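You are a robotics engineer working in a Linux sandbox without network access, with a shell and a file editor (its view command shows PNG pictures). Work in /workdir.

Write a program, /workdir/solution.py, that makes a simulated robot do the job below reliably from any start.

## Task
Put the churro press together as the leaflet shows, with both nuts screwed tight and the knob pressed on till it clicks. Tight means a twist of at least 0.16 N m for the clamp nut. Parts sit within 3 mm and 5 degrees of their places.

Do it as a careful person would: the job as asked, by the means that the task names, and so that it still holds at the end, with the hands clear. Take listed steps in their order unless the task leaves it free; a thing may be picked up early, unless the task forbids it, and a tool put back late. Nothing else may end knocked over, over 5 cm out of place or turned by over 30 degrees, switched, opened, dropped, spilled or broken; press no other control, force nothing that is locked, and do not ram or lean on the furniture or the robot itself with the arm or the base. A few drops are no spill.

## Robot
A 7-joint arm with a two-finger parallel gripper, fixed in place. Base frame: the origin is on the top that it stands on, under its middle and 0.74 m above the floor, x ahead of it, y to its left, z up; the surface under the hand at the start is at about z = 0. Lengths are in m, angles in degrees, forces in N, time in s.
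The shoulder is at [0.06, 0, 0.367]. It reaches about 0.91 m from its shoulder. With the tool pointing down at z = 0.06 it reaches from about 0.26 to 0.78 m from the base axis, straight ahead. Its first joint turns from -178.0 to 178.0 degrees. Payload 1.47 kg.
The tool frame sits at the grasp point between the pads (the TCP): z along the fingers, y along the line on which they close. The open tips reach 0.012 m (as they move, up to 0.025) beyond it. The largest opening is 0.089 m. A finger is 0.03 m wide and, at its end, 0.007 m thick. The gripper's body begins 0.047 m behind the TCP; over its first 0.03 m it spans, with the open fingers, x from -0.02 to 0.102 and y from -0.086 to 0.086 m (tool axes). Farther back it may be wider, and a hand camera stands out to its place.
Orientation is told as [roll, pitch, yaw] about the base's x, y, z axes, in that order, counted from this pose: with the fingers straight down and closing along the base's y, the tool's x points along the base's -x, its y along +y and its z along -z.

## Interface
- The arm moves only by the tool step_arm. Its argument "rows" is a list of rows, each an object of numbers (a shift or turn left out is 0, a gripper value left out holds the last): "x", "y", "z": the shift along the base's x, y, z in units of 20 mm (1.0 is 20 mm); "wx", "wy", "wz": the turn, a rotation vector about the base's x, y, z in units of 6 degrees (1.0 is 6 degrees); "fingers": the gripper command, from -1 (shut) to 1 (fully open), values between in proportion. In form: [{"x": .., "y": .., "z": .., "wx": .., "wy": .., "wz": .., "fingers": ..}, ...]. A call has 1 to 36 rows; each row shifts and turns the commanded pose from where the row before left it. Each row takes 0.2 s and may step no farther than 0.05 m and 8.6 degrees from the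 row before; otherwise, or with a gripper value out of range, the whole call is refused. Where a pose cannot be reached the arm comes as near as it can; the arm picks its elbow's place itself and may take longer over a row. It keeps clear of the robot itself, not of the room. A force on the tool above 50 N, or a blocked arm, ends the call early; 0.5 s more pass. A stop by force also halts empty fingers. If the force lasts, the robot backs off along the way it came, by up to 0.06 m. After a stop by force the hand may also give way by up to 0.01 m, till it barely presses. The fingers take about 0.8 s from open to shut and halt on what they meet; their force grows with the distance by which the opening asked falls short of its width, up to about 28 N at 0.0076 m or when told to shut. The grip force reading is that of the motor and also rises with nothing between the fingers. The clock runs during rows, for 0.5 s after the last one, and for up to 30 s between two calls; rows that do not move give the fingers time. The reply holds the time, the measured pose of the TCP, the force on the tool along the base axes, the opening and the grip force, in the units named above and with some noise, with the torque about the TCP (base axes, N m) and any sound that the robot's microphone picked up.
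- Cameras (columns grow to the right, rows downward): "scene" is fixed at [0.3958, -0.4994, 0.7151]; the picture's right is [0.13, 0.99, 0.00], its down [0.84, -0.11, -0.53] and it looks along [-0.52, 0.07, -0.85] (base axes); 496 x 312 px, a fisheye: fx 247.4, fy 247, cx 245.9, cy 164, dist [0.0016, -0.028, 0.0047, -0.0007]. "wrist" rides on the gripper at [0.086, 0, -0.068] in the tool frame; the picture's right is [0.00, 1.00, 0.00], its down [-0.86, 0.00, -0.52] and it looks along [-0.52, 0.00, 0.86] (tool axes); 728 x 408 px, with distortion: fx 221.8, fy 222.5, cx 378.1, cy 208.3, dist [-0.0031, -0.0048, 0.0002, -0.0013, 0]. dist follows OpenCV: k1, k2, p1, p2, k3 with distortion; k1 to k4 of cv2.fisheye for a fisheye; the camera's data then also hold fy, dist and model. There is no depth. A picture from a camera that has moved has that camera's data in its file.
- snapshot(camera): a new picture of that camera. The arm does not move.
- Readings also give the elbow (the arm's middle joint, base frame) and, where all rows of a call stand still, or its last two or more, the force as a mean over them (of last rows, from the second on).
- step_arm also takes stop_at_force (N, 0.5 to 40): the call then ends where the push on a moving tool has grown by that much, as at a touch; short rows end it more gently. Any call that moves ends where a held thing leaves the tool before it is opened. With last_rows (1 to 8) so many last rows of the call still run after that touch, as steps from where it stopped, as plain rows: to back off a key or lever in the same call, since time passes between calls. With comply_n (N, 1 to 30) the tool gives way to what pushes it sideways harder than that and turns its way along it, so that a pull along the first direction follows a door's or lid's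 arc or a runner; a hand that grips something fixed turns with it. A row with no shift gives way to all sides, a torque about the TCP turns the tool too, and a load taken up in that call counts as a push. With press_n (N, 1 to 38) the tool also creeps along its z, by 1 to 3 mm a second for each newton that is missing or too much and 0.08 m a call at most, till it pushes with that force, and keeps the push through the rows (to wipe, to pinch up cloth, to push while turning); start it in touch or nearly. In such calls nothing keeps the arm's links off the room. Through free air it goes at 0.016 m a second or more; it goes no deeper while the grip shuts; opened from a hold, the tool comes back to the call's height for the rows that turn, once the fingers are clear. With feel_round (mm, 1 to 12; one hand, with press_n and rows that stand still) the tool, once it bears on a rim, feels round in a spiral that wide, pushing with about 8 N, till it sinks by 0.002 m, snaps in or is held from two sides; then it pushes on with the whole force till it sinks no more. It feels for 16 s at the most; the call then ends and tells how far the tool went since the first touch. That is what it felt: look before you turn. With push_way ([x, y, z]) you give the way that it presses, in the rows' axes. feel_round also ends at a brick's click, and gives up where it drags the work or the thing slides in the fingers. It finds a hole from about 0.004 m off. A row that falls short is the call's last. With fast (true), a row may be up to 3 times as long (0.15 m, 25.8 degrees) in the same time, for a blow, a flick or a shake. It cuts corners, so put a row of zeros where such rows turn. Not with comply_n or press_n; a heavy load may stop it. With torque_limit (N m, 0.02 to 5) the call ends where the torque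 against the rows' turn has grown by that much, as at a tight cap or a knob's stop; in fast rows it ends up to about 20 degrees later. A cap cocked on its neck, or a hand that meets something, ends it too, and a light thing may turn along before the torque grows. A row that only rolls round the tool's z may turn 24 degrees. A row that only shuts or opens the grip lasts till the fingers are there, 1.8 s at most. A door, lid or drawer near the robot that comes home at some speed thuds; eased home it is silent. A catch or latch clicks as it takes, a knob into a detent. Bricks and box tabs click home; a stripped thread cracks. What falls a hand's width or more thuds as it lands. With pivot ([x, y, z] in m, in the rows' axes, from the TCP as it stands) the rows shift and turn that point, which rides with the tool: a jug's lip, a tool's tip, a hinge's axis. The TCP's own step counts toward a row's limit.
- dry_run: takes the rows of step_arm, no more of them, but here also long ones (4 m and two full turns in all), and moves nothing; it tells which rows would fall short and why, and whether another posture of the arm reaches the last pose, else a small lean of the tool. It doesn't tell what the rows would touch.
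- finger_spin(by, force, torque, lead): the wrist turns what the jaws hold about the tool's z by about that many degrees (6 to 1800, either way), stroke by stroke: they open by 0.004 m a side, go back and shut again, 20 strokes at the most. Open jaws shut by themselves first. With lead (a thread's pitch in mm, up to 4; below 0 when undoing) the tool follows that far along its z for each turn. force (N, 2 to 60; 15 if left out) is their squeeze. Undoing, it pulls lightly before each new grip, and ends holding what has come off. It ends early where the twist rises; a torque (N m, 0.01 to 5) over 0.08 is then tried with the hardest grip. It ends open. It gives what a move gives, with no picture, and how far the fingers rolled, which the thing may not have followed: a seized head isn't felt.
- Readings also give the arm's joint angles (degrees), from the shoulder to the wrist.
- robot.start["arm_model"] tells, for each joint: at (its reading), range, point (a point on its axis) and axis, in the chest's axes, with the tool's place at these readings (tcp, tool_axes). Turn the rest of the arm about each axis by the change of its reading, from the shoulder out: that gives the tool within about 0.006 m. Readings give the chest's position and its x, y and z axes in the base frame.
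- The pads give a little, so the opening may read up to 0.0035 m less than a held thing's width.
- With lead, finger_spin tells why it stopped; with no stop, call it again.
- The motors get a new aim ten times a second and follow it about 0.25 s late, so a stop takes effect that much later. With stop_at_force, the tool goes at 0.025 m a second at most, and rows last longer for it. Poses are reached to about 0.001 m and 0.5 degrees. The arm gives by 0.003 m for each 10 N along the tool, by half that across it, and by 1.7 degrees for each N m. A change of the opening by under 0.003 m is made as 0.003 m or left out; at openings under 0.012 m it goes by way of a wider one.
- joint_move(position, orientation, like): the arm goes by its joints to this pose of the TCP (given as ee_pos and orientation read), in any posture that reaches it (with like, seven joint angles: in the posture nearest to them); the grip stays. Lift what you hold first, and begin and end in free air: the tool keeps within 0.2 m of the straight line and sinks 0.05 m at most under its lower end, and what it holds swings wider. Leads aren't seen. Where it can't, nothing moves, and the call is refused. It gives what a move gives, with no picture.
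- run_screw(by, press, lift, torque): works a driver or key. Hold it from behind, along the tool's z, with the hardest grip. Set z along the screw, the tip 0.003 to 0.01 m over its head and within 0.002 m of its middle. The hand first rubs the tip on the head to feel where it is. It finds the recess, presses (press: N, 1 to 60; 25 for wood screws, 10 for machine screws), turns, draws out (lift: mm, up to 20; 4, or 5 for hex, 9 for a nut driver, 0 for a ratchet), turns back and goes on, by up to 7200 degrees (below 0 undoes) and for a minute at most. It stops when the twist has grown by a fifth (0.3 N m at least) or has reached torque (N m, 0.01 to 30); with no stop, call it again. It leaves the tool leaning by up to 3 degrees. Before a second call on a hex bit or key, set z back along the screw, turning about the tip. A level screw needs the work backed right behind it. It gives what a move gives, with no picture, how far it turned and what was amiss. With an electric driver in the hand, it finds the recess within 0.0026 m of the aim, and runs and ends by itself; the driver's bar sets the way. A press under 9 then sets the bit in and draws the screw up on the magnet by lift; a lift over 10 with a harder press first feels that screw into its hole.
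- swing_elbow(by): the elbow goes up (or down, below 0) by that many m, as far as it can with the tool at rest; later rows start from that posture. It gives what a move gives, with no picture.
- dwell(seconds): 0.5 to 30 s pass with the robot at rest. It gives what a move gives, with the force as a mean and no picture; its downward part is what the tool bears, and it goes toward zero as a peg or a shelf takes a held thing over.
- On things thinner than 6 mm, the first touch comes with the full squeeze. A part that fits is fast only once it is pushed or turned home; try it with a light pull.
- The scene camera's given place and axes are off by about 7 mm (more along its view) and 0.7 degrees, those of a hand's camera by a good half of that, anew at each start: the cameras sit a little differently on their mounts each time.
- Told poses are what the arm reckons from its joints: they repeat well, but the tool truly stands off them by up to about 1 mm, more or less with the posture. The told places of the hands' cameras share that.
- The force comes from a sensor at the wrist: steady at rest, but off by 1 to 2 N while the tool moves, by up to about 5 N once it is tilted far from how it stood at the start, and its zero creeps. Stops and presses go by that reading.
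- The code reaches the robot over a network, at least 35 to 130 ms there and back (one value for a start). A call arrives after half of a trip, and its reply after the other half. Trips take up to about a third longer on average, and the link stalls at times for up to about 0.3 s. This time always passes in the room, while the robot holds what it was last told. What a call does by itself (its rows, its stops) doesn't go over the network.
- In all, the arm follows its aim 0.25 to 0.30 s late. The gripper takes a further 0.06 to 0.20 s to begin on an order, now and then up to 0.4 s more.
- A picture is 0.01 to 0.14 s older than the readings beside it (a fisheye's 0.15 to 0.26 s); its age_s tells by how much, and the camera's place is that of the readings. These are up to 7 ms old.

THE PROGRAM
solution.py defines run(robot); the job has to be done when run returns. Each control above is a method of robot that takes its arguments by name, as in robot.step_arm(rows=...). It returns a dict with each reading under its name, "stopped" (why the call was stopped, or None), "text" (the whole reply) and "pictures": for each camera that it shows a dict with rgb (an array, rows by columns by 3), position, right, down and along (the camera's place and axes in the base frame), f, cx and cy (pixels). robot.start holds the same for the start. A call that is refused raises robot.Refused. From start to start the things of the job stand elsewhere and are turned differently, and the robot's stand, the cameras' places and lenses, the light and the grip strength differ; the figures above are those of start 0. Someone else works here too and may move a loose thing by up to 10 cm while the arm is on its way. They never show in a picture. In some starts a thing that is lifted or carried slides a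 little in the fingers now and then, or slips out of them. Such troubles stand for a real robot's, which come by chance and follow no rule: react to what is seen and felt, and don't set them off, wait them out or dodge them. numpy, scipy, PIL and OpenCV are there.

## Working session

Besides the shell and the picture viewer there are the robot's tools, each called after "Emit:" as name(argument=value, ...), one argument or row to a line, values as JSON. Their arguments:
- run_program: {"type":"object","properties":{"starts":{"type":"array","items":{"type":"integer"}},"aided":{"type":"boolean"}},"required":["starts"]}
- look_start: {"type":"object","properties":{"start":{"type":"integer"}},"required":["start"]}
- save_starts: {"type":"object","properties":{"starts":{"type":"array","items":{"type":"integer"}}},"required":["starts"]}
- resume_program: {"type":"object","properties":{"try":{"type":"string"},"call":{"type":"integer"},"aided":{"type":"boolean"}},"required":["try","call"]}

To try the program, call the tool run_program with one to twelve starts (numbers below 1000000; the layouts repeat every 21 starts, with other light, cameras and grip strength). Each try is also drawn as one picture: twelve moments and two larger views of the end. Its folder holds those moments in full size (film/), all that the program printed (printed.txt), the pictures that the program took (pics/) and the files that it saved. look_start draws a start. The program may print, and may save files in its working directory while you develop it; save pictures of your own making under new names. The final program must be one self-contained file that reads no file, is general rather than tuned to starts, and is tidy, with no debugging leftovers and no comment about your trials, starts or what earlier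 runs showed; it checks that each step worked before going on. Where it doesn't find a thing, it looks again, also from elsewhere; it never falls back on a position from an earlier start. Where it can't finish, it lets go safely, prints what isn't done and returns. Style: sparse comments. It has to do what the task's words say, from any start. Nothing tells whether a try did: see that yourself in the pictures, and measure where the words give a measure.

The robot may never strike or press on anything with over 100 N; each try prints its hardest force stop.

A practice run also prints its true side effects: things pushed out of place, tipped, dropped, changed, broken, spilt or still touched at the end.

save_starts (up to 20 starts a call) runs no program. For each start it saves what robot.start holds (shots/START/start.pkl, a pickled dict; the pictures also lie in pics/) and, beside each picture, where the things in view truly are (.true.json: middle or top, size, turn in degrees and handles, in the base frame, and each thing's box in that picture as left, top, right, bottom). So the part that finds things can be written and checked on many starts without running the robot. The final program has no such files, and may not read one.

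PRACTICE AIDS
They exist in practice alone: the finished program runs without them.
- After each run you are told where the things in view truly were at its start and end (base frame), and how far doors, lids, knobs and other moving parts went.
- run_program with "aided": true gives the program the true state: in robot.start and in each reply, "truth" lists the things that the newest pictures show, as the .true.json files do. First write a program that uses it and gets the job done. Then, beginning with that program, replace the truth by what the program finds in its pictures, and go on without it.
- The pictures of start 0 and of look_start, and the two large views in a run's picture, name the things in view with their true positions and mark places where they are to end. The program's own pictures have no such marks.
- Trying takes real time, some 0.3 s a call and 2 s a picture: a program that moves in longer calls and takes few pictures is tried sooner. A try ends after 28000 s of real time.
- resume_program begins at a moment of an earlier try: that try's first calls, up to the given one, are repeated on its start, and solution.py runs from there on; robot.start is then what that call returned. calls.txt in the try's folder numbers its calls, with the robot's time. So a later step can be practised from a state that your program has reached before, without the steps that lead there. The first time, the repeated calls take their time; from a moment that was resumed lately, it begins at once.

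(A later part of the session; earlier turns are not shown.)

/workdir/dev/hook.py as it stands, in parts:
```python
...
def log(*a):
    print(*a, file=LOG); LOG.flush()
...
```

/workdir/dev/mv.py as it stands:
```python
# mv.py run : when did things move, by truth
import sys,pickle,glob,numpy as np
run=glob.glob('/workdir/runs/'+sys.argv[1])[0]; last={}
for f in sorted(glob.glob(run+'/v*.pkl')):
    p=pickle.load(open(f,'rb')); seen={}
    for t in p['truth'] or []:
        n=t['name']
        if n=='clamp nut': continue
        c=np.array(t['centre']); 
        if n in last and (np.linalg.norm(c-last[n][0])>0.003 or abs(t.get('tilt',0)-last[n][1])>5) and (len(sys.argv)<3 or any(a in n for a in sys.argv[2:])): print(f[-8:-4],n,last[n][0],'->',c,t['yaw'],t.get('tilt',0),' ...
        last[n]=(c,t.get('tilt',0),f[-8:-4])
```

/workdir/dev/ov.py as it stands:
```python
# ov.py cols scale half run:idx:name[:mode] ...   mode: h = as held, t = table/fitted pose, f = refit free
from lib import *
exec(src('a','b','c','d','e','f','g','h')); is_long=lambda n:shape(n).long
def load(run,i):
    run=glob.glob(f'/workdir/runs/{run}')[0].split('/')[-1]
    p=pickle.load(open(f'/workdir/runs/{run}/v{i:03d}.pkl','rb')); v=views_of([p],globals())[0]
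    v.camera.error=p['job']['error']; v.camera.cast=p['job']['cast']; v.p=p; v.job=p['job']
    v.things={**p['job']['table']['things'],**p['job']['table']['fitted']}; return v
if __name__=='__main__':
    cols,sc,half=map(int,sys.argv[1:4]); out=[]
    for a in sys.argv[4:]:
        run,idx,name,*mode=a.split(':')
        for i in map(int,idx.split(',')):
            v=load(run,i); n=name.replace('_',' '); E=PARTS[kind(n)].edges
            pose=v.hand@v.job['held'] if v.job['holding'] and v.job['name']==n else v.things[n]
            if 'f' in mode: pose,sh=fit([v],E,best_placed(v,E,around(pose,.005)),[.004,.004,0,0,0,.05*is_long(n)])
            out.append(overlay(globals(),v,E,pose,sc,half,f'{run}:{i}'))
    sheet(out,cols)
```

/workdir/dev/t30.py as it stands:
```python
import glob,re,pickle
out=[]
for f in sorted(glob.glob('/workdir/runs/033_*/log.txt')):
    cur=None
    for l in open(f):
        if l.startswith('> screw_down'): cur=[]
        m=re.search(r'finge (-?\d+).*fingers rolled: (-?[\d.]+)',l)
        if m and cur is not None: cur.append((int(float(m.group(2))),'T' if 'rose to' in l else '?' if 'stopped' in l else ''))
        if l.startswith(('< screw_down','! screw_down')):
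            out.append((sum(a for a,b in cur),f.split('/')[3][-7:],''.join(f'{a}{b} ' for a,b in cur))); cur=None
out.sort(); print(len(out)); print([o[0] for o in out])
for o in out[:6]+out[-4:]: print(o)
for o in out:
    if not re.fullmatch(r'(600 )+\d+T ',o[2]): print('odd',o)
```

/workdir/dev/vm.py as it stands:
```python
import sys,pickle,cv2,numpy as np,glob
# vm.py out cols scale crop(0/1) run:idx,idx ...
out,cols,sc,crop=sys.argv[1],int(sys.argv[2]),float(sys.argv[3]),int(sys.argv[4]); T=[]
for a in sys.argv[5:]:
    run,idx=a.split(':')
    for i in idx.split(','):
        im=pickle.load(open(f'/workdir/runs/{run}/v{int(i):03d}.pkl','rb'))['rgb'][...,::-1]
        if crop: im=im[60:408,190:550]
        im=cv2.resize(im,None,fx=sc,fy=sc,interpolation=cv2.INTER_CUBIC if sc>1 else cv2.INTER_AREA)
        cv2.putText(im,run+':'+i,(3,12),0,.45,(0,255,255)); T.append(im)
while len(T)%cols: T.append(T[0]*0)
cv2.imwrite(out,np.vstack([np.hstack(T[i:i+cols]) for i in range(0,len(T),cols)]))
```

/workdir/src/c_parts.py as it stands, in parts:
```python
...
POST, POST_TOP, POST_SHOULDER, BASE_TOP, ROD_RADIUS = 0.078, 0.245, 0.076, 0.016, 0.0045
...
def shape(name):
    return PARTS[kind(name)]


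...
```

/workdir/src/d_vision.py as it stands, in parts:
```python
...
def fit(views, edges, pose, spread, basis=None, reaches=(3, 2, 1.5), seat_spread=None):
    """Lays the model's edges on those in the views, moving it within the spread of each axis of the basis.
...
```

Emit:
run_program(
  starts=[48,57,119,174,121,146,124,100,157],
  aided=true,
)

```text
start 48: the program ran to its end; ended at 1201 s after 516 calls; force stops 0; side effects: none; picture: runs/038_start48/film.png
truly, at the start (base frame, m): press stand middle [0.302, 0.233, 0.122], turned -92.0 degrees; drip pan middle [0.417, 0.537, 0.009], turned 145.0 degrees; bridge plate middle [0.113, 0.475, 0.006], turned -61.0 degrees; nozzle holder middle [0.245, 0.459, 0.022], turned -51.0 degrees; star nozzle middle [0.301, 0.605, 0.019], turned 2.0 degrees; seal ring middle [0.293, 0.698, 0.004], turned -33.0 degrees; dough barrel middle [0.181, -0.19, 0.055], turned 46.0 degrees; dough plunger middle [0.4, 0.059, 0.076], turned 58.0 degrees; guide bar middle [0.319, -0.043, 0.007], turned -159.0 degrees; stop collar middle [0.529, 0.177, 0.006], turned -64.0 degrees; clamp nut middle [0.34, 0.416, 0.008], turned -174.0 degrees; clamp nut middle [0.448, -0.074, 0.008], turned 78.0 degrees; palm knob middle [0.434, 0.365, 0.017], turned -67.0 degrees; nozzle rest middle [0.405, 0.44, 0.016], turned 90.0 degrees; churro press leaflet middle [0.589, 0.448, 0.133], turned -90.0 degrees
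truly, at the end (base frame, m): press stand middle [0.301, 0.232, 0.122], turned -92.0 degrees; drip pan middle [0.301, 0.232, 0.024], turned -91.0 degrees; bridge plate middle [0.301, 0.232, 0.081], turned -92.0 degrees; nozzle holder middle [0.3, 0.232, 0.095], turned -73.0 degrees; dough barrel middle [0.3, 0.232, 0.163], turned 149.0 degrees; guide bar middle [0.301, 0.233, 0.225], turned -92.0 degrees; clamp nut middle [0.299, 0.155, 0.24], turned -158.0 degrees; clamp nut middle [0.304, 0.31, 0.24], turned -23.0 degrees; palm knob middle [0.3, 0.232, 0.265], turned -84.0 degrees
The churro press is put together.

start 57: the program ran to its end; ended at 1369 s after 586 calls; force stops 0; side effects: none; picture: runs/038_start57/film.png
truly, at the start (base frame, m): press stand middle [0.222, -0.116, 0.122], turned -105.0 degrees; drip pan middle [0.269, 0.072, 0.009], turned -90.0 degrees; bridge plate middle [0.166, 0.156, 0.006], turned -98.0 degrees; nozzle holder middle [0.388, 0.171, 0.022], turned 1.0 degrees; star nozzle middle [0.439, -0.191, 0.019], turned -157.0 degrees; seal ring middle [0.345, 0.334, 0.004], turned -100.0 degrees; dough barrel middle [0.431, -0.322, 0.055], turned -157.0 degrees; dough plunger middle [0.235, -0.571, 0.076], turned 126.0 degrees; guide bar middle [0.162, -0.357, 0.007], turned -105.0 degrees; stop collar middle [0.355, -0.45, 0.006], turned -6.0 degrees; clamp nut middle [0.273, 0.295, 0.008], turned -117.0 degrees; clamp nut middle [0.096, -0.227, 0.008], turned -171.0 degrees; palm knob middle [0.298, -0.322, 0.017], turned 136.0 degrees
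truly, at the end (base frame, m): press stand middle [0.222, -0.116, 0.122], turned -105.0 degrees; drip pan middle [0.222, -0.116, 0.024], turned -104.0 degrees; bridge plate middle [0.221, -0.117, 0.081], turned -105.0 degrees; nozzle holder middle [0.221, -0.116, 0.095], turned 146.0 degrees; dough barrel middle [0.221, -0.115, 0.163], turned -158.0 degrees; guide bar middle [0.222, -0.115, 0.225], turned -105.0 degrees; stop collar middle [0.222, -0.116, 0.238], turned 14.0 degrees; clamp nut middle [0.241, -0.041, 0.24], turned -125.0 degrees; clamp nut middle [0.202, -0.192, 0.24], turned -25.0 degrees; palm knob middle [0.222, -0.116, 0.265], turned 156.0 degrees
The churro press is put together.

start 119: the program ran to its end; ended at 1278 s after 555 calls; force stops 0; side effects: none; picture: runs/038_start119/film.png
truly, at the start (base frame, m): press stand middle [0.268, -0.135, 0.122], turned -97.0 degrees; drip pan middle [0.335, 0.065, 0.009], turned 96.0 degrees; bridge plate middle [0.199, 0.141, 0.006], turned -90.0 degrees; nozzle holder middle [0.295, 0.172, 0.022], turned -78.0 degrees; star nozzle middle [0.199, 0.288, 0.019], turned -138.0 degrees; seal ring middle [0.333, 0.271, 0.004], turned -47.0 degrees; dough barrel middle [0.189, -0.402, 0.055], turned 49.0 degrees; dough plunger middle [0.278, -0.434, 0.076], turned -180.0 degrees; guide bar middle [0.067, -0.336, 0.007], turned -71.0 degrees; stop collar middle [0.439, -0.144, 0.006], turned -85.0 degrees; clamp nut middle [0.315, 0.368, 0.008], turned -167.0 degrees; clamp nut middle [0.369, -0.297, 0.008], turned -32.0 degrees; palm knob middle [0.436, -0.369, 0.017], turned -125.0 degrees; churro press leaflet middle [0.564, 0.144, 0.133], turned -90.0 degrees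; nozzle rest middle [0.405, 0.09, 0.016], turned 90.0 degrees
truly, at the end (base frame, m): press stand middle [0.267, -0.135, 0.122], turned -97.0 degrees; drip pan middle [0.267, -0.135, 0.024], turned -97.0 degrees; bridge plate middle [0.267, -0.135, 0.081], turned 83.0 degrees; nozzle holder middle [0.268, -0.136, 0.095], turned -143.0 degrees; dough barrel middle [0.267, -0.137, 0.163], turned 88.0 degrees; guide bar middle [0.267, -0.135, 0.225], turned -97.0 degrees; stop collar middle [0.267, -0.136, 0.238], turned -108.0 degrees; clamp nut middle [0.277, -0.057, 0.24], turned -162.0 degrees; clamp nut middle [0.257, -0.212, 0.24], turned 41.0 degrees; palm knob middle [0.268, -0.136, 0.265], turned -112.0 degrees
The churro press is put together.

start 174: the program ran to its end; ended at 1160 s after 503 calls; force stops 0; side effects: none; picture: runs/038_start174/film.png
truly, at the start (base frame, m): press stand middle [0.302, 0.233, 0.122], turned -92.0 degrees; drip pan middle [0.417, 0.537, 0.009], turned 145.0 degrees; bridge plate middle [0.113, 0.475, 0.006], turned -61.0 degrees; nozzle holder middle [0.245, 0.459, 0.022], turned -51.0 degrees; star nozzle middle [0.301, 0.605, 0.019], turned 2.0 degrees; seal ring middle [0.293, 0.698, 0.004], turned -33.0 degrees; dough barrel middle [0.181, -0.19, 0.055], turned 46.0 degrees; dough plunger middle [0.4, 0.059, 0.076], turned 58.0 degrees; guide bar middle [0.319, -0.043, 0.007], turned -159.0 degrees; stop collar middle [0.529, 0.177, 0.006], turned -64.0 degrees; clamp nut middle [0.34, 0.416, 0.008], turned -174.0 degrees; clamp nut middle [0.448, -0.074, 0.008], turned 78.0 degrees; palm knob middle [0.434, 0.365, 0.017], turned -67.0 degrees; nozzle rest middle [0.405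, 0.44, 0.016], turned 90.0 degrees
truly, at the end (base frame, m): press stand middle [0.302, 0.233, 0.122], turned -92.0 degrees; drip pan middle [0.301, 0.233, 0.024], turned 88.0 degrees; bridge plate middle [0.302, 0.232, 0.081], turned -92.0 degrees; nozzle holder middle [0.303, 0.232, 0.095], turned -73.0 degrees; dough barrel middle [0.303, 0.231, 0.163], turned 149.0 degrees; dough plunger middle [0.303, 0.232, 0.184], turned 145.0 degrees; guide bar middle [0.302, 0.232, 0.225], turned -92.0 degrees; stop collar middle [0.303, 0.232, 0.238], turned 35.0 degrees; clamp nut middle [0.299, 0.155, 0.24], turned -121.0 degrees; clamp nut middle [0.304, 0.311, 0.24], turned -141.0 degrees; palm knob middle [0.303, 0.232, 0.265], turned -84.0 degrees
The churro press is put together.

start 121: the program ran to its end; ended at 1375 s after 916 calls; force stops 0; side effects: none; picture: runs/038_start121/film.png
truly, at the start (base frame, m): press stand middle [0.321, -0.305, 0.122], turned -156.0 degrees; drip pan middle [0.318, -0.129, 0.009], turned 144.0 degrees; bridge plate middle [0.188, -0.041, 0.006], turned -111.0 degrees; nozzle holder middle [0.31, 0.077, 0.022], turned -169.0 degrees; star nozzle middle [0.323, -0.022, 0.019], turned -20.0 degrees; seal ring middle [0.399, 0.093, 0.004], turned -40.0 degrees; dough barrel middle [0.513, -0.357, 0.055], turned -176.0 degrees; dough plunger middle [0.501, -0.568, 0.076], turned 59.0 degrees; guide bar middle [0.042, -0.342, 0.007], turned 33.0 degrees; stop collar middle [0.445, -0.457, 0.006], turned 112.0 degrees; clamp nut middle [0.245, 0.209, 0.008], turned -94.0 degrees; clamp nut middle [0.347, -0.483, 0.008], turned 61.0 degrees; palm knob middle [0.279, -0.474, 0.017], turned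 105.0 degrees
truly, at the end (base frame, m): press stand middle [0.321, -0.305, 0.122], turned -156.0 degrees; drip pan middle [0.321, -0.305, 0.024], turned -157.0 degrees; bridge plate middle [0.32, -0.305, 0.081], turned 24.0 degrees; nozzle holder middle [0.319, -0.305, 0.095], turned 135.0 degrees; dough barrel middle [0.318, -0.305, 0.163], turned 177.0 degrees; dough plunger middle [0.294, -0.395, 0.021], turned -56.0 degrees; guide bar middle [0.042, -0.342, 0.007], turned 33.0 degrees; stop collar middle [0.445, -0.457, 0.006], turned 112.0 degrees; clamp nut middle [0.245, 0.209, 0.008], turned -94.0 degrees; clamp nut middle [0.347, -0.483, 0.008], turned 61.0 degrees; palm knob middle [0.279, -0.474, 0.017], turned 105.0 degrees
Stopped: the plunger is not to be seen. Not fitted: plunger, bar, first nut, second nut, collar, knob.

start 146: the program ran to its end; ended at 1206 s after 544 calls; force stops 0; side effects: none; picture: runs/038_start146/film.png
truly, at the start (base frame, m): press stand middle [0.289, -0.179, 0.122], turned -86.0 degrees; drip pan middle [0.305, 0.025, 0.009], turned -66.0 degrees; bridge plate middle [0.173, 0.049, 0.006], turned -105.0 degrees; nozzle holder middle [0.171, 0.262, 0.022], turned 21.0 degrees; star nozzle middle [0.322, 0.17, 0.019], turned 127.0 degrees; seal ring middle [0.397, 0.261, 0.004], turned -83.0 degrees; dough barrel middle [0.447, -0.061, 0.055], turned 172.0 degrees; dough plunger middle [0.41, -0.206, 0.076], turned -163.0 degrees; guide bar middle [0.187, -0.518, 0.007], turned -81.0 degrees; stop collar middle [0.264, -0.385, 0.006], turned 46.0 degrees; clamp nut middle [0.409, 0.184, 0.008], turned 167.0 degrees; clamp nut middle [0.127, -0.258, 0.008], turned -3.0 degrees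; palm knob middle [0.04, -0.293, 0.017], turned 15.0 degrees; nozzle rest middle [0.405, 0.04, 0.016], turned 90.0 degrees
truly, at the end (base frame, m): press stand middle [0.288, -0.179, 0.122], turned -86.0 degrees; drip pan middle [0.289, -0.18, 0.024], turned -86.0 degrees; bridge plate middle [0.289, -0.179, 0.081], turned -86.0 degrees; nozzle holder middle [0.29, -0.179, 0.095], turned -89.0 degrees; dough barrel middle [0.29, -0.179, 0.163], turned 171.0 degrees; guide bar middle [0.289, -0.179, 0.225], turned -86.0 degrees; stop collar middle [0.29, -0.18, 0.238], turned 63.0 degrees; clamp nut middle [0.284, -0.101, 0.24], turned 166.0 degrees; clamp nut middle [0.293, -0.257, 0.24], turned 96.0 degrees; palm knob middle [0.29, -0.18, 0.265], turned 69.0 degrees
The churro press is put together.

start 124: the program ran to its end; ended at 378 s after 219 calls; force stops 0; side effects: none; picture: runs/038_start124/film.png
truly, at the start (base frame, m): press stand middle [0.341, -0.35, 0.122], turned -151.0 degrees; drip pan middle [0.334, -0.13, 0.009], turned -77.0 degrees; bridge plate middle [0.181, -0.105, 0.006], turned -97.0 degrees; nozzle holder middle [0.39, 0.127, 0.022], turned 176.0 degrees; star nozzle middle [0.431, -0.176, 0.023], turned -56.0 degrees; seal ring middle [0.437, -0.082, 0.004], turned -146.0 degrees; dough barrel middle [0.31, -0.508, 0.055], turned 101.0 degrees; dough plunger middle [0.148, -0.485, 0.076], turned 53.0 degrees; guide bar middle [0.133, -0.654, 0.007], turned 10.0 degrees; stop collar middle [0.373, -0.753, 0.006], turned 163.0 degrees; clamp nut middle [0.357, -0.007, 0.008], turned 3.0 degrees; clamp nut middle [0.46, -0.712, 0.008], turned 163.0 degrees; palm knob middle [0.232, -0.55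, 0.017], turned -152.0 degrees; nozzle rest middle [0.431, -0.176, 0.016], turned 124.0 degrees; churro press leaflet middle [0.593, -0.089, 0.133], turned -91.0 degrees
truly, at the end (base frame, m): press stand middle [0.341, -0.35, 0.122], turned -151.0 degrees; drip pan middle [0.34, -0.348, 0.024], turned 29.0 degrees; bridge plate middle [0.16, -0.02, 0.006], turned -97.0 degrees; nozzle holder middle [0.39, 0.127, 0.022], turned 176.0 degrees; star nozzle middle [0.431, -0.176, 0.023], turned -56.0 degrees; seal ring middle [0.437, -0.082, 0.004], turned -146.0 degrees; dough barrel middle [0.31, -0.508, 0.055], turned 101.0 degrees; dough plunger middle [0.148, -0.485, 0.076], turned 53.0 degrees; guide bar middle [0.133, -0.654, 0.007], turned 10.0 degrees; stop collar middle [0.373, -0.753, 0.006], turned 163.0 degrees; clamp nut middle [0.46, -0.712, 0.008], turned 163.0 degrees; palm knob middle [0.232, -0.55, 0.017], turned -152.0 degrees
Stopped: there is no room to take the plate. Not fitted: plate, holder, nozzle, ring, barrel, plunger, bar, first nut, second nut, collar, knob.

start 100: the program ran to its end; ended at 1094 s after 482 calls; force stops 0; side effects: none; picture: runs/038_start100/film.png
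truly, at the start (base frame, m): press stand middle [0.321, -0.305, 0.122], turned -156.0 degrees; drip pan middle [0.318, -0.129, 0.009], turned 144.0 degrees; bridge plate middle [0.188, -0.041, 0.006], turned -111.0 degrees; nozzle holder middle [0.31, 0.077, 0.022], turned -169.0 degrees; star nozzle middle [0.323, -0.022, 0.019], turned -20.0 degrees; seal ring middle [0.399, 0.093, 0.004], turned -40.0 degrees; dough barrel middle [0.513, -0.357, 0.055], turned -176.0 degrees; dough plunger middle [0.501, -0.568, 0.076], turned 59.0 degrees; guide bar middle [0.042, -0.342, 0.007], turned 33.0 degrees; stop collar middle [0.445, -0.457, 0.006], turned 112.0 degrees; clamp nut middle [0.245, 0.209, 0.008], turned -94.0 degrees; clamp nut middle [0.347, -0.483, 0.008], turned 61.0 degrees; palm knob middle [0.279, -0.474, 0.017], turned 105.0 degrees
truly, at the end (base frame, m): press stand middle [0.321, -0.305, 0.122], turned -156.0 degrees; drip pan middle [0.322, -0.305, 0.024], turned -157.0 degrees; bridge plate middle [0.321, -0.305, 0.081], turned 24.0 degrees; nozzle holder middle [0.322, -0.305, 0.095], turned 138.0 degrees; dough barrel middle [0.321, -0.305, 0.163], turned -177.0 degrees; dough plunger middle [0.32, -0.305, 0.184], turned 58.0 degrees; guide bar middle [0.321, -0.304, 0.225], turned -156.0 degrees; stop collar middle [0.32, -0.305, 0.238], turned 110.0 degrees; clamp nut middle [0.393, -0.274, 0.24], turned -114.0 degrees; clamp nut middle [0.25, -0.336, 0.24], turned 117.0 degrees; palm knob middle [0.32, -0.305, 0.265], turned 119.0 degrees
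The churro press is put together.

start 157: the program ran to its end; ended at 1483 s after 711 calls; force stops 0; side effects: none; picture: runs/038_start157/film.png
truly, at the start (base frame, m): press stand middle [0.291, -0.044, 0.122], turned -84.0 degrees; drip pan middle [0.396, 0.307, 0.009], turned -168.0 degrees; bridge plate middle [0.176, 0.216, 0.006], turned -77.0 degrees; nozzle holder middle [0.462, 0.411, 0.022], turned -164.0 degrees; star nozzle middle [0.43, 0.014, 0.019], turned -77.0 degrees; seal ring middle [0.341, 0.202, 0.004], turned 173.0 degrees; dough barrel middle [0.442, -0.123, 0.055], turned -171.0 degrees; dough plunger middle [0.212, -0.212, 0.076], turned 113.0 degrees; guide bar middle [0.236, -0.447, 0.007], turned -105.0 degrees; stop collar middle [0.503, -0.152, 0.006], turned -94.0 degrees; clamp nut middle [0.264, 0.205, 0.008], turned -18.0 degrees; clamp nut middle [0.278, -0.217, 0.008], turned 119.0 degrees; palm knob middle [0.357, -0.251, 0.017], turned -136.0 degrees; churro press leaflet middle [0.598, 0.148, 0.133], turned -90.0 degrees; nozzle rest middle [0.405, 0.14, 0.016], turned 90.0 degrees
truly, at the end (base frame, m): press stand middle [0.29, -0.044, 0.122], turned -84.0 degrees; drip pan middle [0.29, -0.044, 0.024], turned 96.0 degrees; bridge plate middle [0.291, -0.045, 0.081], turned -84.0 degrees; nozzle holder middle [0.293, -0.046, 0.095], turned 153.0 degrees; dough barrel middle [0.293, -0.046, 0.163], turned -170.0 degrees; guide bar middle [0.291, -0.045, 0.225], turned -84.0 degrees; stop collar middle [0.292, -0.045, 0.238], turned -88.0 degrees; clamp nut middle [0.299, -0.121, 0.24], turned -17.0 degrees; clamp nut middle [0.282, 0.034, 0.24], turned 136.0 degrees; palm knob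 middle [0.293, -0.046, 0.265], turned 5.0 degrees; churro press leaflet middle [0.598, 0.148, 0.133], turned -90.0 degrees
The churro press is put together.
```

```bash
cd /workdir; ./S '033*'; sed -i 's/0\[23\]\[1289\]_/033_/' dev/t30.py; python3 dev/t30.py | head -12
```

```text
== 033*  parts; 
0
[]
grep: /workdir/runs/033*/log.txt: No such file or directory
tail: cannot open '/workdir/runs/033*/printed.txt' for reading: No such file or directory
awk: fatal: cannot open file `/workdir/runs/033*/log.txt' for reading: No such file or directory
```

```bash
cd /workdir; ./S '038*' | cut -c1-420; sed -i 's/033_/038_/' dev/t30.py; python3 dev/t30.py | head -8 | cut -c1-200; cat > dev/off.py <<'E'
import sys,pickle,glob,numpy as np
for d in sorted(glob.glob('/workdir/runs/'+sys.argv[1])):
    fs=sorted(glob.glob(d+'/v*.pkl')); last={}
    for f in fs[-45:]:
        p=pickle.load(open(f,'rb'))
        for t in p['truth'] or []: last[t['name']]=np.array(t['centre'])
    if last.get('palm knob',[0,0,0])[2]<0.26: continue
    s=last['press stand']; est=p['job']['table']['things']['stand'][:2,3]
    print(d[-12:],'est %4.1f'%(1e3*np.linalg.norm(est-s[:2])),' '.join('%s %.1f'%(n.split()[1][:4],1e3*np.linalg.norm(last[n][:2]-s[:2])) for n in ('drip pan','bridge plate','nozzle holder','star nozzle','seal ring','dough barrel','dough plunger','stop collar','palm knob') if n in last and np.linalg.norm(last[n][:2]-s[:2])<0.02))
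E
python3 dev/off.py '03[128]*'
```

```text
== 038_start100 12 parts; The churro press is put together.
  LOST ring #224  [0.3207, -0.3051, 0.1747] [0
   noclose:pan rehover:pan aside:plate aside:plunger
== 038_start119 12 parts; The churro press is put together.
  LOST holder #127  [0.3736, 0.0616, 0.1205] [0.
  LOST collar #447  [0.4024, -0.1475, 0.135] [-0
   slid:plate slid:plate search:holder slid:bar feel:bar slid:bar slid:bar search:collar aside:collar
== 038_start121 7 parts; Stopped: the plunger is not to be seen. Not fitted: plunger, bar, first nut, second nut, collar, knob.
  LOST plate #97 thud [0.1676, -0.4515, 0.3185] [1
  LOST plunger #359 thud [0.3221, -0.3159, 0.4041] [-
   aside:plate search:plate slid:plate feel:plate slid:holder feel:holder slid:holder feel:holder feel:holder slid:holder aside:plunger search:plunger noclose:plunger noclose:plunger noclose:plunger noclose:plunger noclose:plunger noclose:plunger noclose:plunger noclose:plunger noclose:plunger noclose:plunger noclose:plunger noclose:plunger noclose:plunger noclose:plunger noclose:plunger noclose:plunger noclose:plung
== 038_start124 2 parts; Stopped: there is no room to take the plate. Not fitted: plate, holder, nozzle, ring, barrel, plunger, bar, first nut, second nut, collar, knob.
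   noclose:plate rehover:plate
== 038_start146 12 parts; The churro press is put together.
  LOST bar #303  [0.2608, -0.4246, 0.1315] [0
   slid:pan aside:plate feel:plate slid:plunger search:bar slid:bar aside:collar
== 038_start157 12 parts; The churro press is put together.
  LOST knob #504  [0.369, -0.2188, 0.1712] [0.
  LOST knob #589  [0.367, -0.4388, 0.0849] [-0
   aside:plate noclose:plate rehover:plate feel:holder slid:bar aside:secondnut feel:secondnut search:knob rehover:knob aside:knob aside:knob search:knob rehover:knob rehover:knob rehover:knob aside:knob
== 038_start174 12 parts; The churro press is put together.
   feel:plate aside:ring aside:barrel aside:firstnut feel:collar slid:collar slid:collar
== 038_start48 12 parts; The churro press is put together.
   feel:plate aside:ring aside:barrel feel:bar slid:bar aside:firstnut slid:firstnut feel:firstnut slid:collar
== 038_start57 12 parts; The churro press is put together.
   aside:plate slid:plate slid:barrel slid:barrel feel:barrel feel:barrel feel:barrel slid:barrel slid:plunger slid:bar feel:knob aside:knob
14
[2122, 2145, 2146, 2148, 2149, 2158, 2162, 2166, 2168, 2171, 2176, 2177, 2182, 2350]
(2122, 'start57', '600 600 600 321T 1T ')
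(2145, 'tart146', '600 600 600 344T 1T ')
(2146, 'tart174', '600 600 600 345T 1T ')
(2148, 'tart100', '600 600 600 347T 1T ')
(2149, 'tart157', '600 600 600 348T 1T ')
(2158, 'start57', '590 600 600 368T 0T ')
/031_start34 est  0.3 pan 1.0 plat 0.0 hold 1.0 nozz 2.2 ring 0.0 barr 0.0 plun 0.0 coll 0.0 knob 0.0
/031_start36 est  1.3 pan 1.0 plat 1.0 hold 1.4 nozz 2.0 ring 2.0 barr 1.4 plun 1.0 coll 1.4 knob 1.0
/031_start42 est  1.0 pan 2.2 plat 1.0 hold 1.0 nozz 1.0 ring 1.4 barr 1.0 plun 1.4 coll 1.4 knob 1.4
/031_start43 est  0.3 pan 0.0 plat 1.0 hold 1.4 nozz 1.0 ring 1.0 barr 1.0 plun 1.4 coll 1.0 knob 1.4
/031_start44 est  1.0 pan 1.4 plat 1.4 hold 1.0 nozz 1.4 ring 1.0 barr 1.4 plun 1.4 coll 1.0 knob 1.4
/031_start45 est  0.2 pan 2.2 plat 1.0 hold 1.4 nozz 1.4 ring 1.0 barr 1.0 plun 1.4 coll 2.2 knob 1.4
/031_start46 est  0.7 pan 1.4 plat 0.0 hold 1.4 nozz 1.0 ring 1.0 barr 1.4 plun 1.4 coll 1.4 knob 1.4
/031_start47 est  0.8 pan 1.4 plat 1.4 hold 2.8 nozz 3.2 ring 3.6 barr 2.8 plun 2.8 coll 2.2 knob 2.8
/032_start49 est  0.7 pan 0.0 plat 1.4 hold 2.2 nozz 2.2 ring 1.4 barr 2.2 plun 1.4 coll 2.8 knob 1.4
/032_start50 est  0.9 pan 1.0 plat 1.0 hold 2.0 nozz 2.2 ring 3.0 barr 2.0 plun 1.4 coll 1.4 knob 1.4
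/032_start51 est  1.0 pan 2.0 plat 1.0 hold 2.0 nozz 2.0 ring 2.0 barr 3.2 plun 2.0 coll 2.0 knob 2.0
/032_start52 est  0.7 pan 1.4 plat 0.0 hold 1.4 nozz 1.4 ring 0.0 barr 1.4 plun 1.0 coll 1.0 knob 1.0
/032_start53 est  1.7 pan 1.0 plat 1.4 hold 1.0 nozz 1.0 ring 1.0 barr 2.0 plun 2.0 coll 2.2 knob 2.0
/032_start54 est  1.2 pan 0.0 plat 1.0 hold 1.4 nozz 1.4 ring 1.0 barr 1.4 plun 0.0 coll 1.0 knob 0.0
/032_start55 est  0.7 pan 1.4 plat 1.4 hold 1.0 nozz 1.0 ring 2.2 barr 1.0 plun 2.2 coll 2.2 knob 2.2
/032_start56 est  0.5 pan 1.0 plat 1.0 hold 2.2 nozz 3.0 ring 3.0 barr 2.2 plun 2.2 coll 2.0 knob 2.2
/032_start57 est  0.1 pan 1.0 plat 1.4 hold 1.4 nozz 0.0 ring 0.0 barr 1.0 plun 1.0 coll 0.0 knob 1.0
/032_start58 est  0.9 pan 1.4 plat 1.0 hold 2.2 nozz 2.8 ring 2.2 barr 2.2 plun 2.2 coll 2.2 knob 2.2
/032_start59 est  1.4 pan 1.4 plat 1.4 hold 1.4 nozz 2.2 ring 1.0 barr 1.0 plun 1.0 coll 1.0 knob 1.0
038_start100 est  0.2 pan 1.0 plat 0.0 hold 1.0 nozz 0.0 ring 0.0 barr 0.0 plun 1.0 coll 1.0 knob 1.0
038_start119 est  0.2 pan 0.0 plat 0.0 hold 1.4 nozz 1.0 ring 1.0 barr 2.0 plun 1.4 coll 1.0 knob 1.4
038_start146 est  1.3 pan 1.4 plat 1.0 hold 2.0 nozz 3.2 ring 3.0 barr 2.0 plun 2.2 coll 2.2 knob 2.2
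038_start157 est  1.3 pan 0.0 plat 1.4 hold 3.6 nozz 4.2 ring 4.2 barr 3.6 plun 3.6 coll 2.2 knob 3.6
038_start174 est  1.3 pan 1.0 plat 1.0 hold 1.4 nozz 2.8 ring 2.2 barr 2.2 plun 1.4 coll 1.4 knob 1.4
/038_start48 est  0.5 pan 0.0 plat 0.0 hold 1.0 nozz 2.0 ring 1.4 barr 1.0 plun 1.0 coll 1.0 knob 1.0
/038_start57 est  0.1 pan 0.0 plat 1.4 hold 1.0 nozz 1.4 ring 1.0 barr 1.4 plun 0.0 coll 0.0 knob 0.0
```

```bash
cd /workdir/dev; cat > t33.py <<'E'
from t16 import *
import re,collections
E=shape('stand').edges; B=E[E[:,2]==BASE_TOP]; res=collections.defaultdict(list)
TN={'pan':'drip pan','plate':'bridge plate','holder':'nozzle holder','nozzle':'star nozzle','ring':'seal ring','barrel':'dough barrel','bar':'guide bar','collar':'stop collar','knob':'palm knob'}
for d in sorted(glob.glob('/workdir/runs/03[128]_*')):
    run=d.split('/')[-1]; txt=open(d+'/log.txt').read()
    for name,i,x,y in re.findall(r'> verify (\w+) v(\d+)\n  fit <(\S+) (\S+) .*\n(?:  fit.*\n)?< verify True',txt):
        if name not in TN: continue
        v=load(run,int(i)); T={t['name']:np.array(t['centre'][:2]) for t in v.p['truth']}
        if TN[name] not in T or 'press stand' not in T: continue
        s0=v.things['stand']; p=np.array([float(x),float(y)])/1e3; true=T[TN[name]]-T['press stand']
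        s1,sh=fit([v],B,s0,[.002,.002,0,0,0,.01])
        res[name].append([*(p-s0[:2,3]-true),*(p-s1[:2,3]-true),*true,*(s1-s0)[:2,3],sh/1e3])
for n,r in res.items():
    r=np.array(r)*1e3; print(n,len(r),'rms/axis old %.2f new %.2f  true offset %.2f  stand shift %.2f share %.2f'%(*[np.sqrt((r[:,k:k+2]**2).mean()) for k in (0,2,4,6)],r[:,8].mean()))
E
python3 t33.py
```

```text
pan 28 rms/axis old 0.70 new 0.66  true offset 0.81  stand shift 0.48 share 0.56
plate 27 rms/axis old 0.61 new 0.59  true offset 0.75  stand shift 0.41 share 0.59
holder 27 rms/axis old 0.64 new 1.09  true offset 1.12  stand shift 0.94 share 0.54
nozzle 27 rms/axis old 0.66 new 0.71  true offset 1.60  stand shift 0.54 share 0.44
ring 27 rms/axis old 0.75 new 1.58  true offset 1.46  stand shift 1.38 share 0.53
barrel 27 rms/axis old 0.80 new 0.86  true offset 1.38  stand shift 0.56 share 0.65
bar 25 rms/axis old 0.63 new 0.71  true offset 0.66  stand shift 0.39 share 0.79
collar 26 rms/axis old 0.73 new 1.66  true offset 1.36  stand shift 1.31 share 0.56
knob 26 rms/axis old 0.57 new 0.84  true offset 1.18  stand shift 0.57 share 0.52
```

```bash
cd /workdir; awk '/> search plunger/{f=1} f' runs/038_start121/log.txt | awk '/> hover_over/{n++} n<=2' | grep -E '< locate|close_on|stop|op 0.0[01]|picture' | sed -E 's/ J \[[^]]*\]//' | cut -c1-170 | tail -16; python3 dev/mv.py 038_start121 plunger | tail -5; tail -12 runs/038_start124/log.txt | cut -c1-170; ls runs/038_start124/v*.pkl | tail -1
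```

```text
< locate <245.1 -425.0 0.0 h-0.0 t0.0>
> close_on plunger (<245.1 -425.0 150.9 h111.8 t180.0> ((0 0) -1.19 0.009 0.126 0.012 True) True)
   #408 picture v083
< close_on False <1.1 -0.2 150.7 h127.5 t179.6>
   #413 picture v084
   #416 picture v085
< locate <245.8 -424.9 0.0 h-0.0 t0.0>
> close_on plunger (<245.8 -424.9 150.9 h113.5 t180.0> ((0 0) -1.16 0.009 0.126 0.012 True) True)
   #420 picture v086
< close_on False <1.1 -0.2 150.7 h127.5 t179.6>
   #425 picture v087
   #428 picture v088
< locate <241.2 -425.2 0.0 h-0.0 t0.0>
> close_on plunger (<241.2 -425.2 150.9 h143.6 t180.0> ((0 0) -0.635 0.009 0.126 0.012 True) True)
   #432 picture v089
< close_on False <1.1 -0.2 150.7 h127.5 t179.6>
v071 dough plunger [ 0.501 -0.568  0.076] -> [ 0.393 -0.578  0.076] 51.0 0 since v070 
v074 dough plunger [ 0.393 -0.578  0.076] -> [ 0.294 -0.395  0.021] -56.0 91 since v073 
< follow_stand None
< mend False
> take plate
> hover_over plate ()
! hover_over Failed there is no room to take the plate
! take Failed there is no room to take the plate
! fit_part Failed there is no room to take the plate
> leave
   #217 step_ 5 t 375.6 [0.3397, -0.3498, 0.3593] [-0.2, 0.0, -101.3] F [-0.6, 0.3, -0.5] M [-0.06, -0.1, 0.01] op 0.0888 0.2 J [-41, -5, -10, 117, -1, 68, -129] 
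   #218 step_ 4 t 377.0 [0.3406, -0.3493, 0.4202] [-0.3, 0.0, -101.3] F [-0.7, 0.5, -0.6] M [-0.09, -0.11, 0.01] op 0.0888 0.1 J [-40, -6, -10, 108, -1, 78, -129] 
   #219 step_ 1 t 377.9 [0.3406, -0.3493, 0.42] [-0.3, 0.0, -101.3] F [-0.6, 0.6, -0.6] M [-0.1, -0.1, 0.01] op 0.0888 0.1 J [-40, -6, -10, 108, -1, 78, -129] 
< leave None
runs/038_start124/v044.pkl
```

```bash
cd /workdir/dev; python3 vm.py /tmp/a.png 3 0.6 0 038_start121:77,78,81,84,85 038_start124:20
```

```text
(no output)
```

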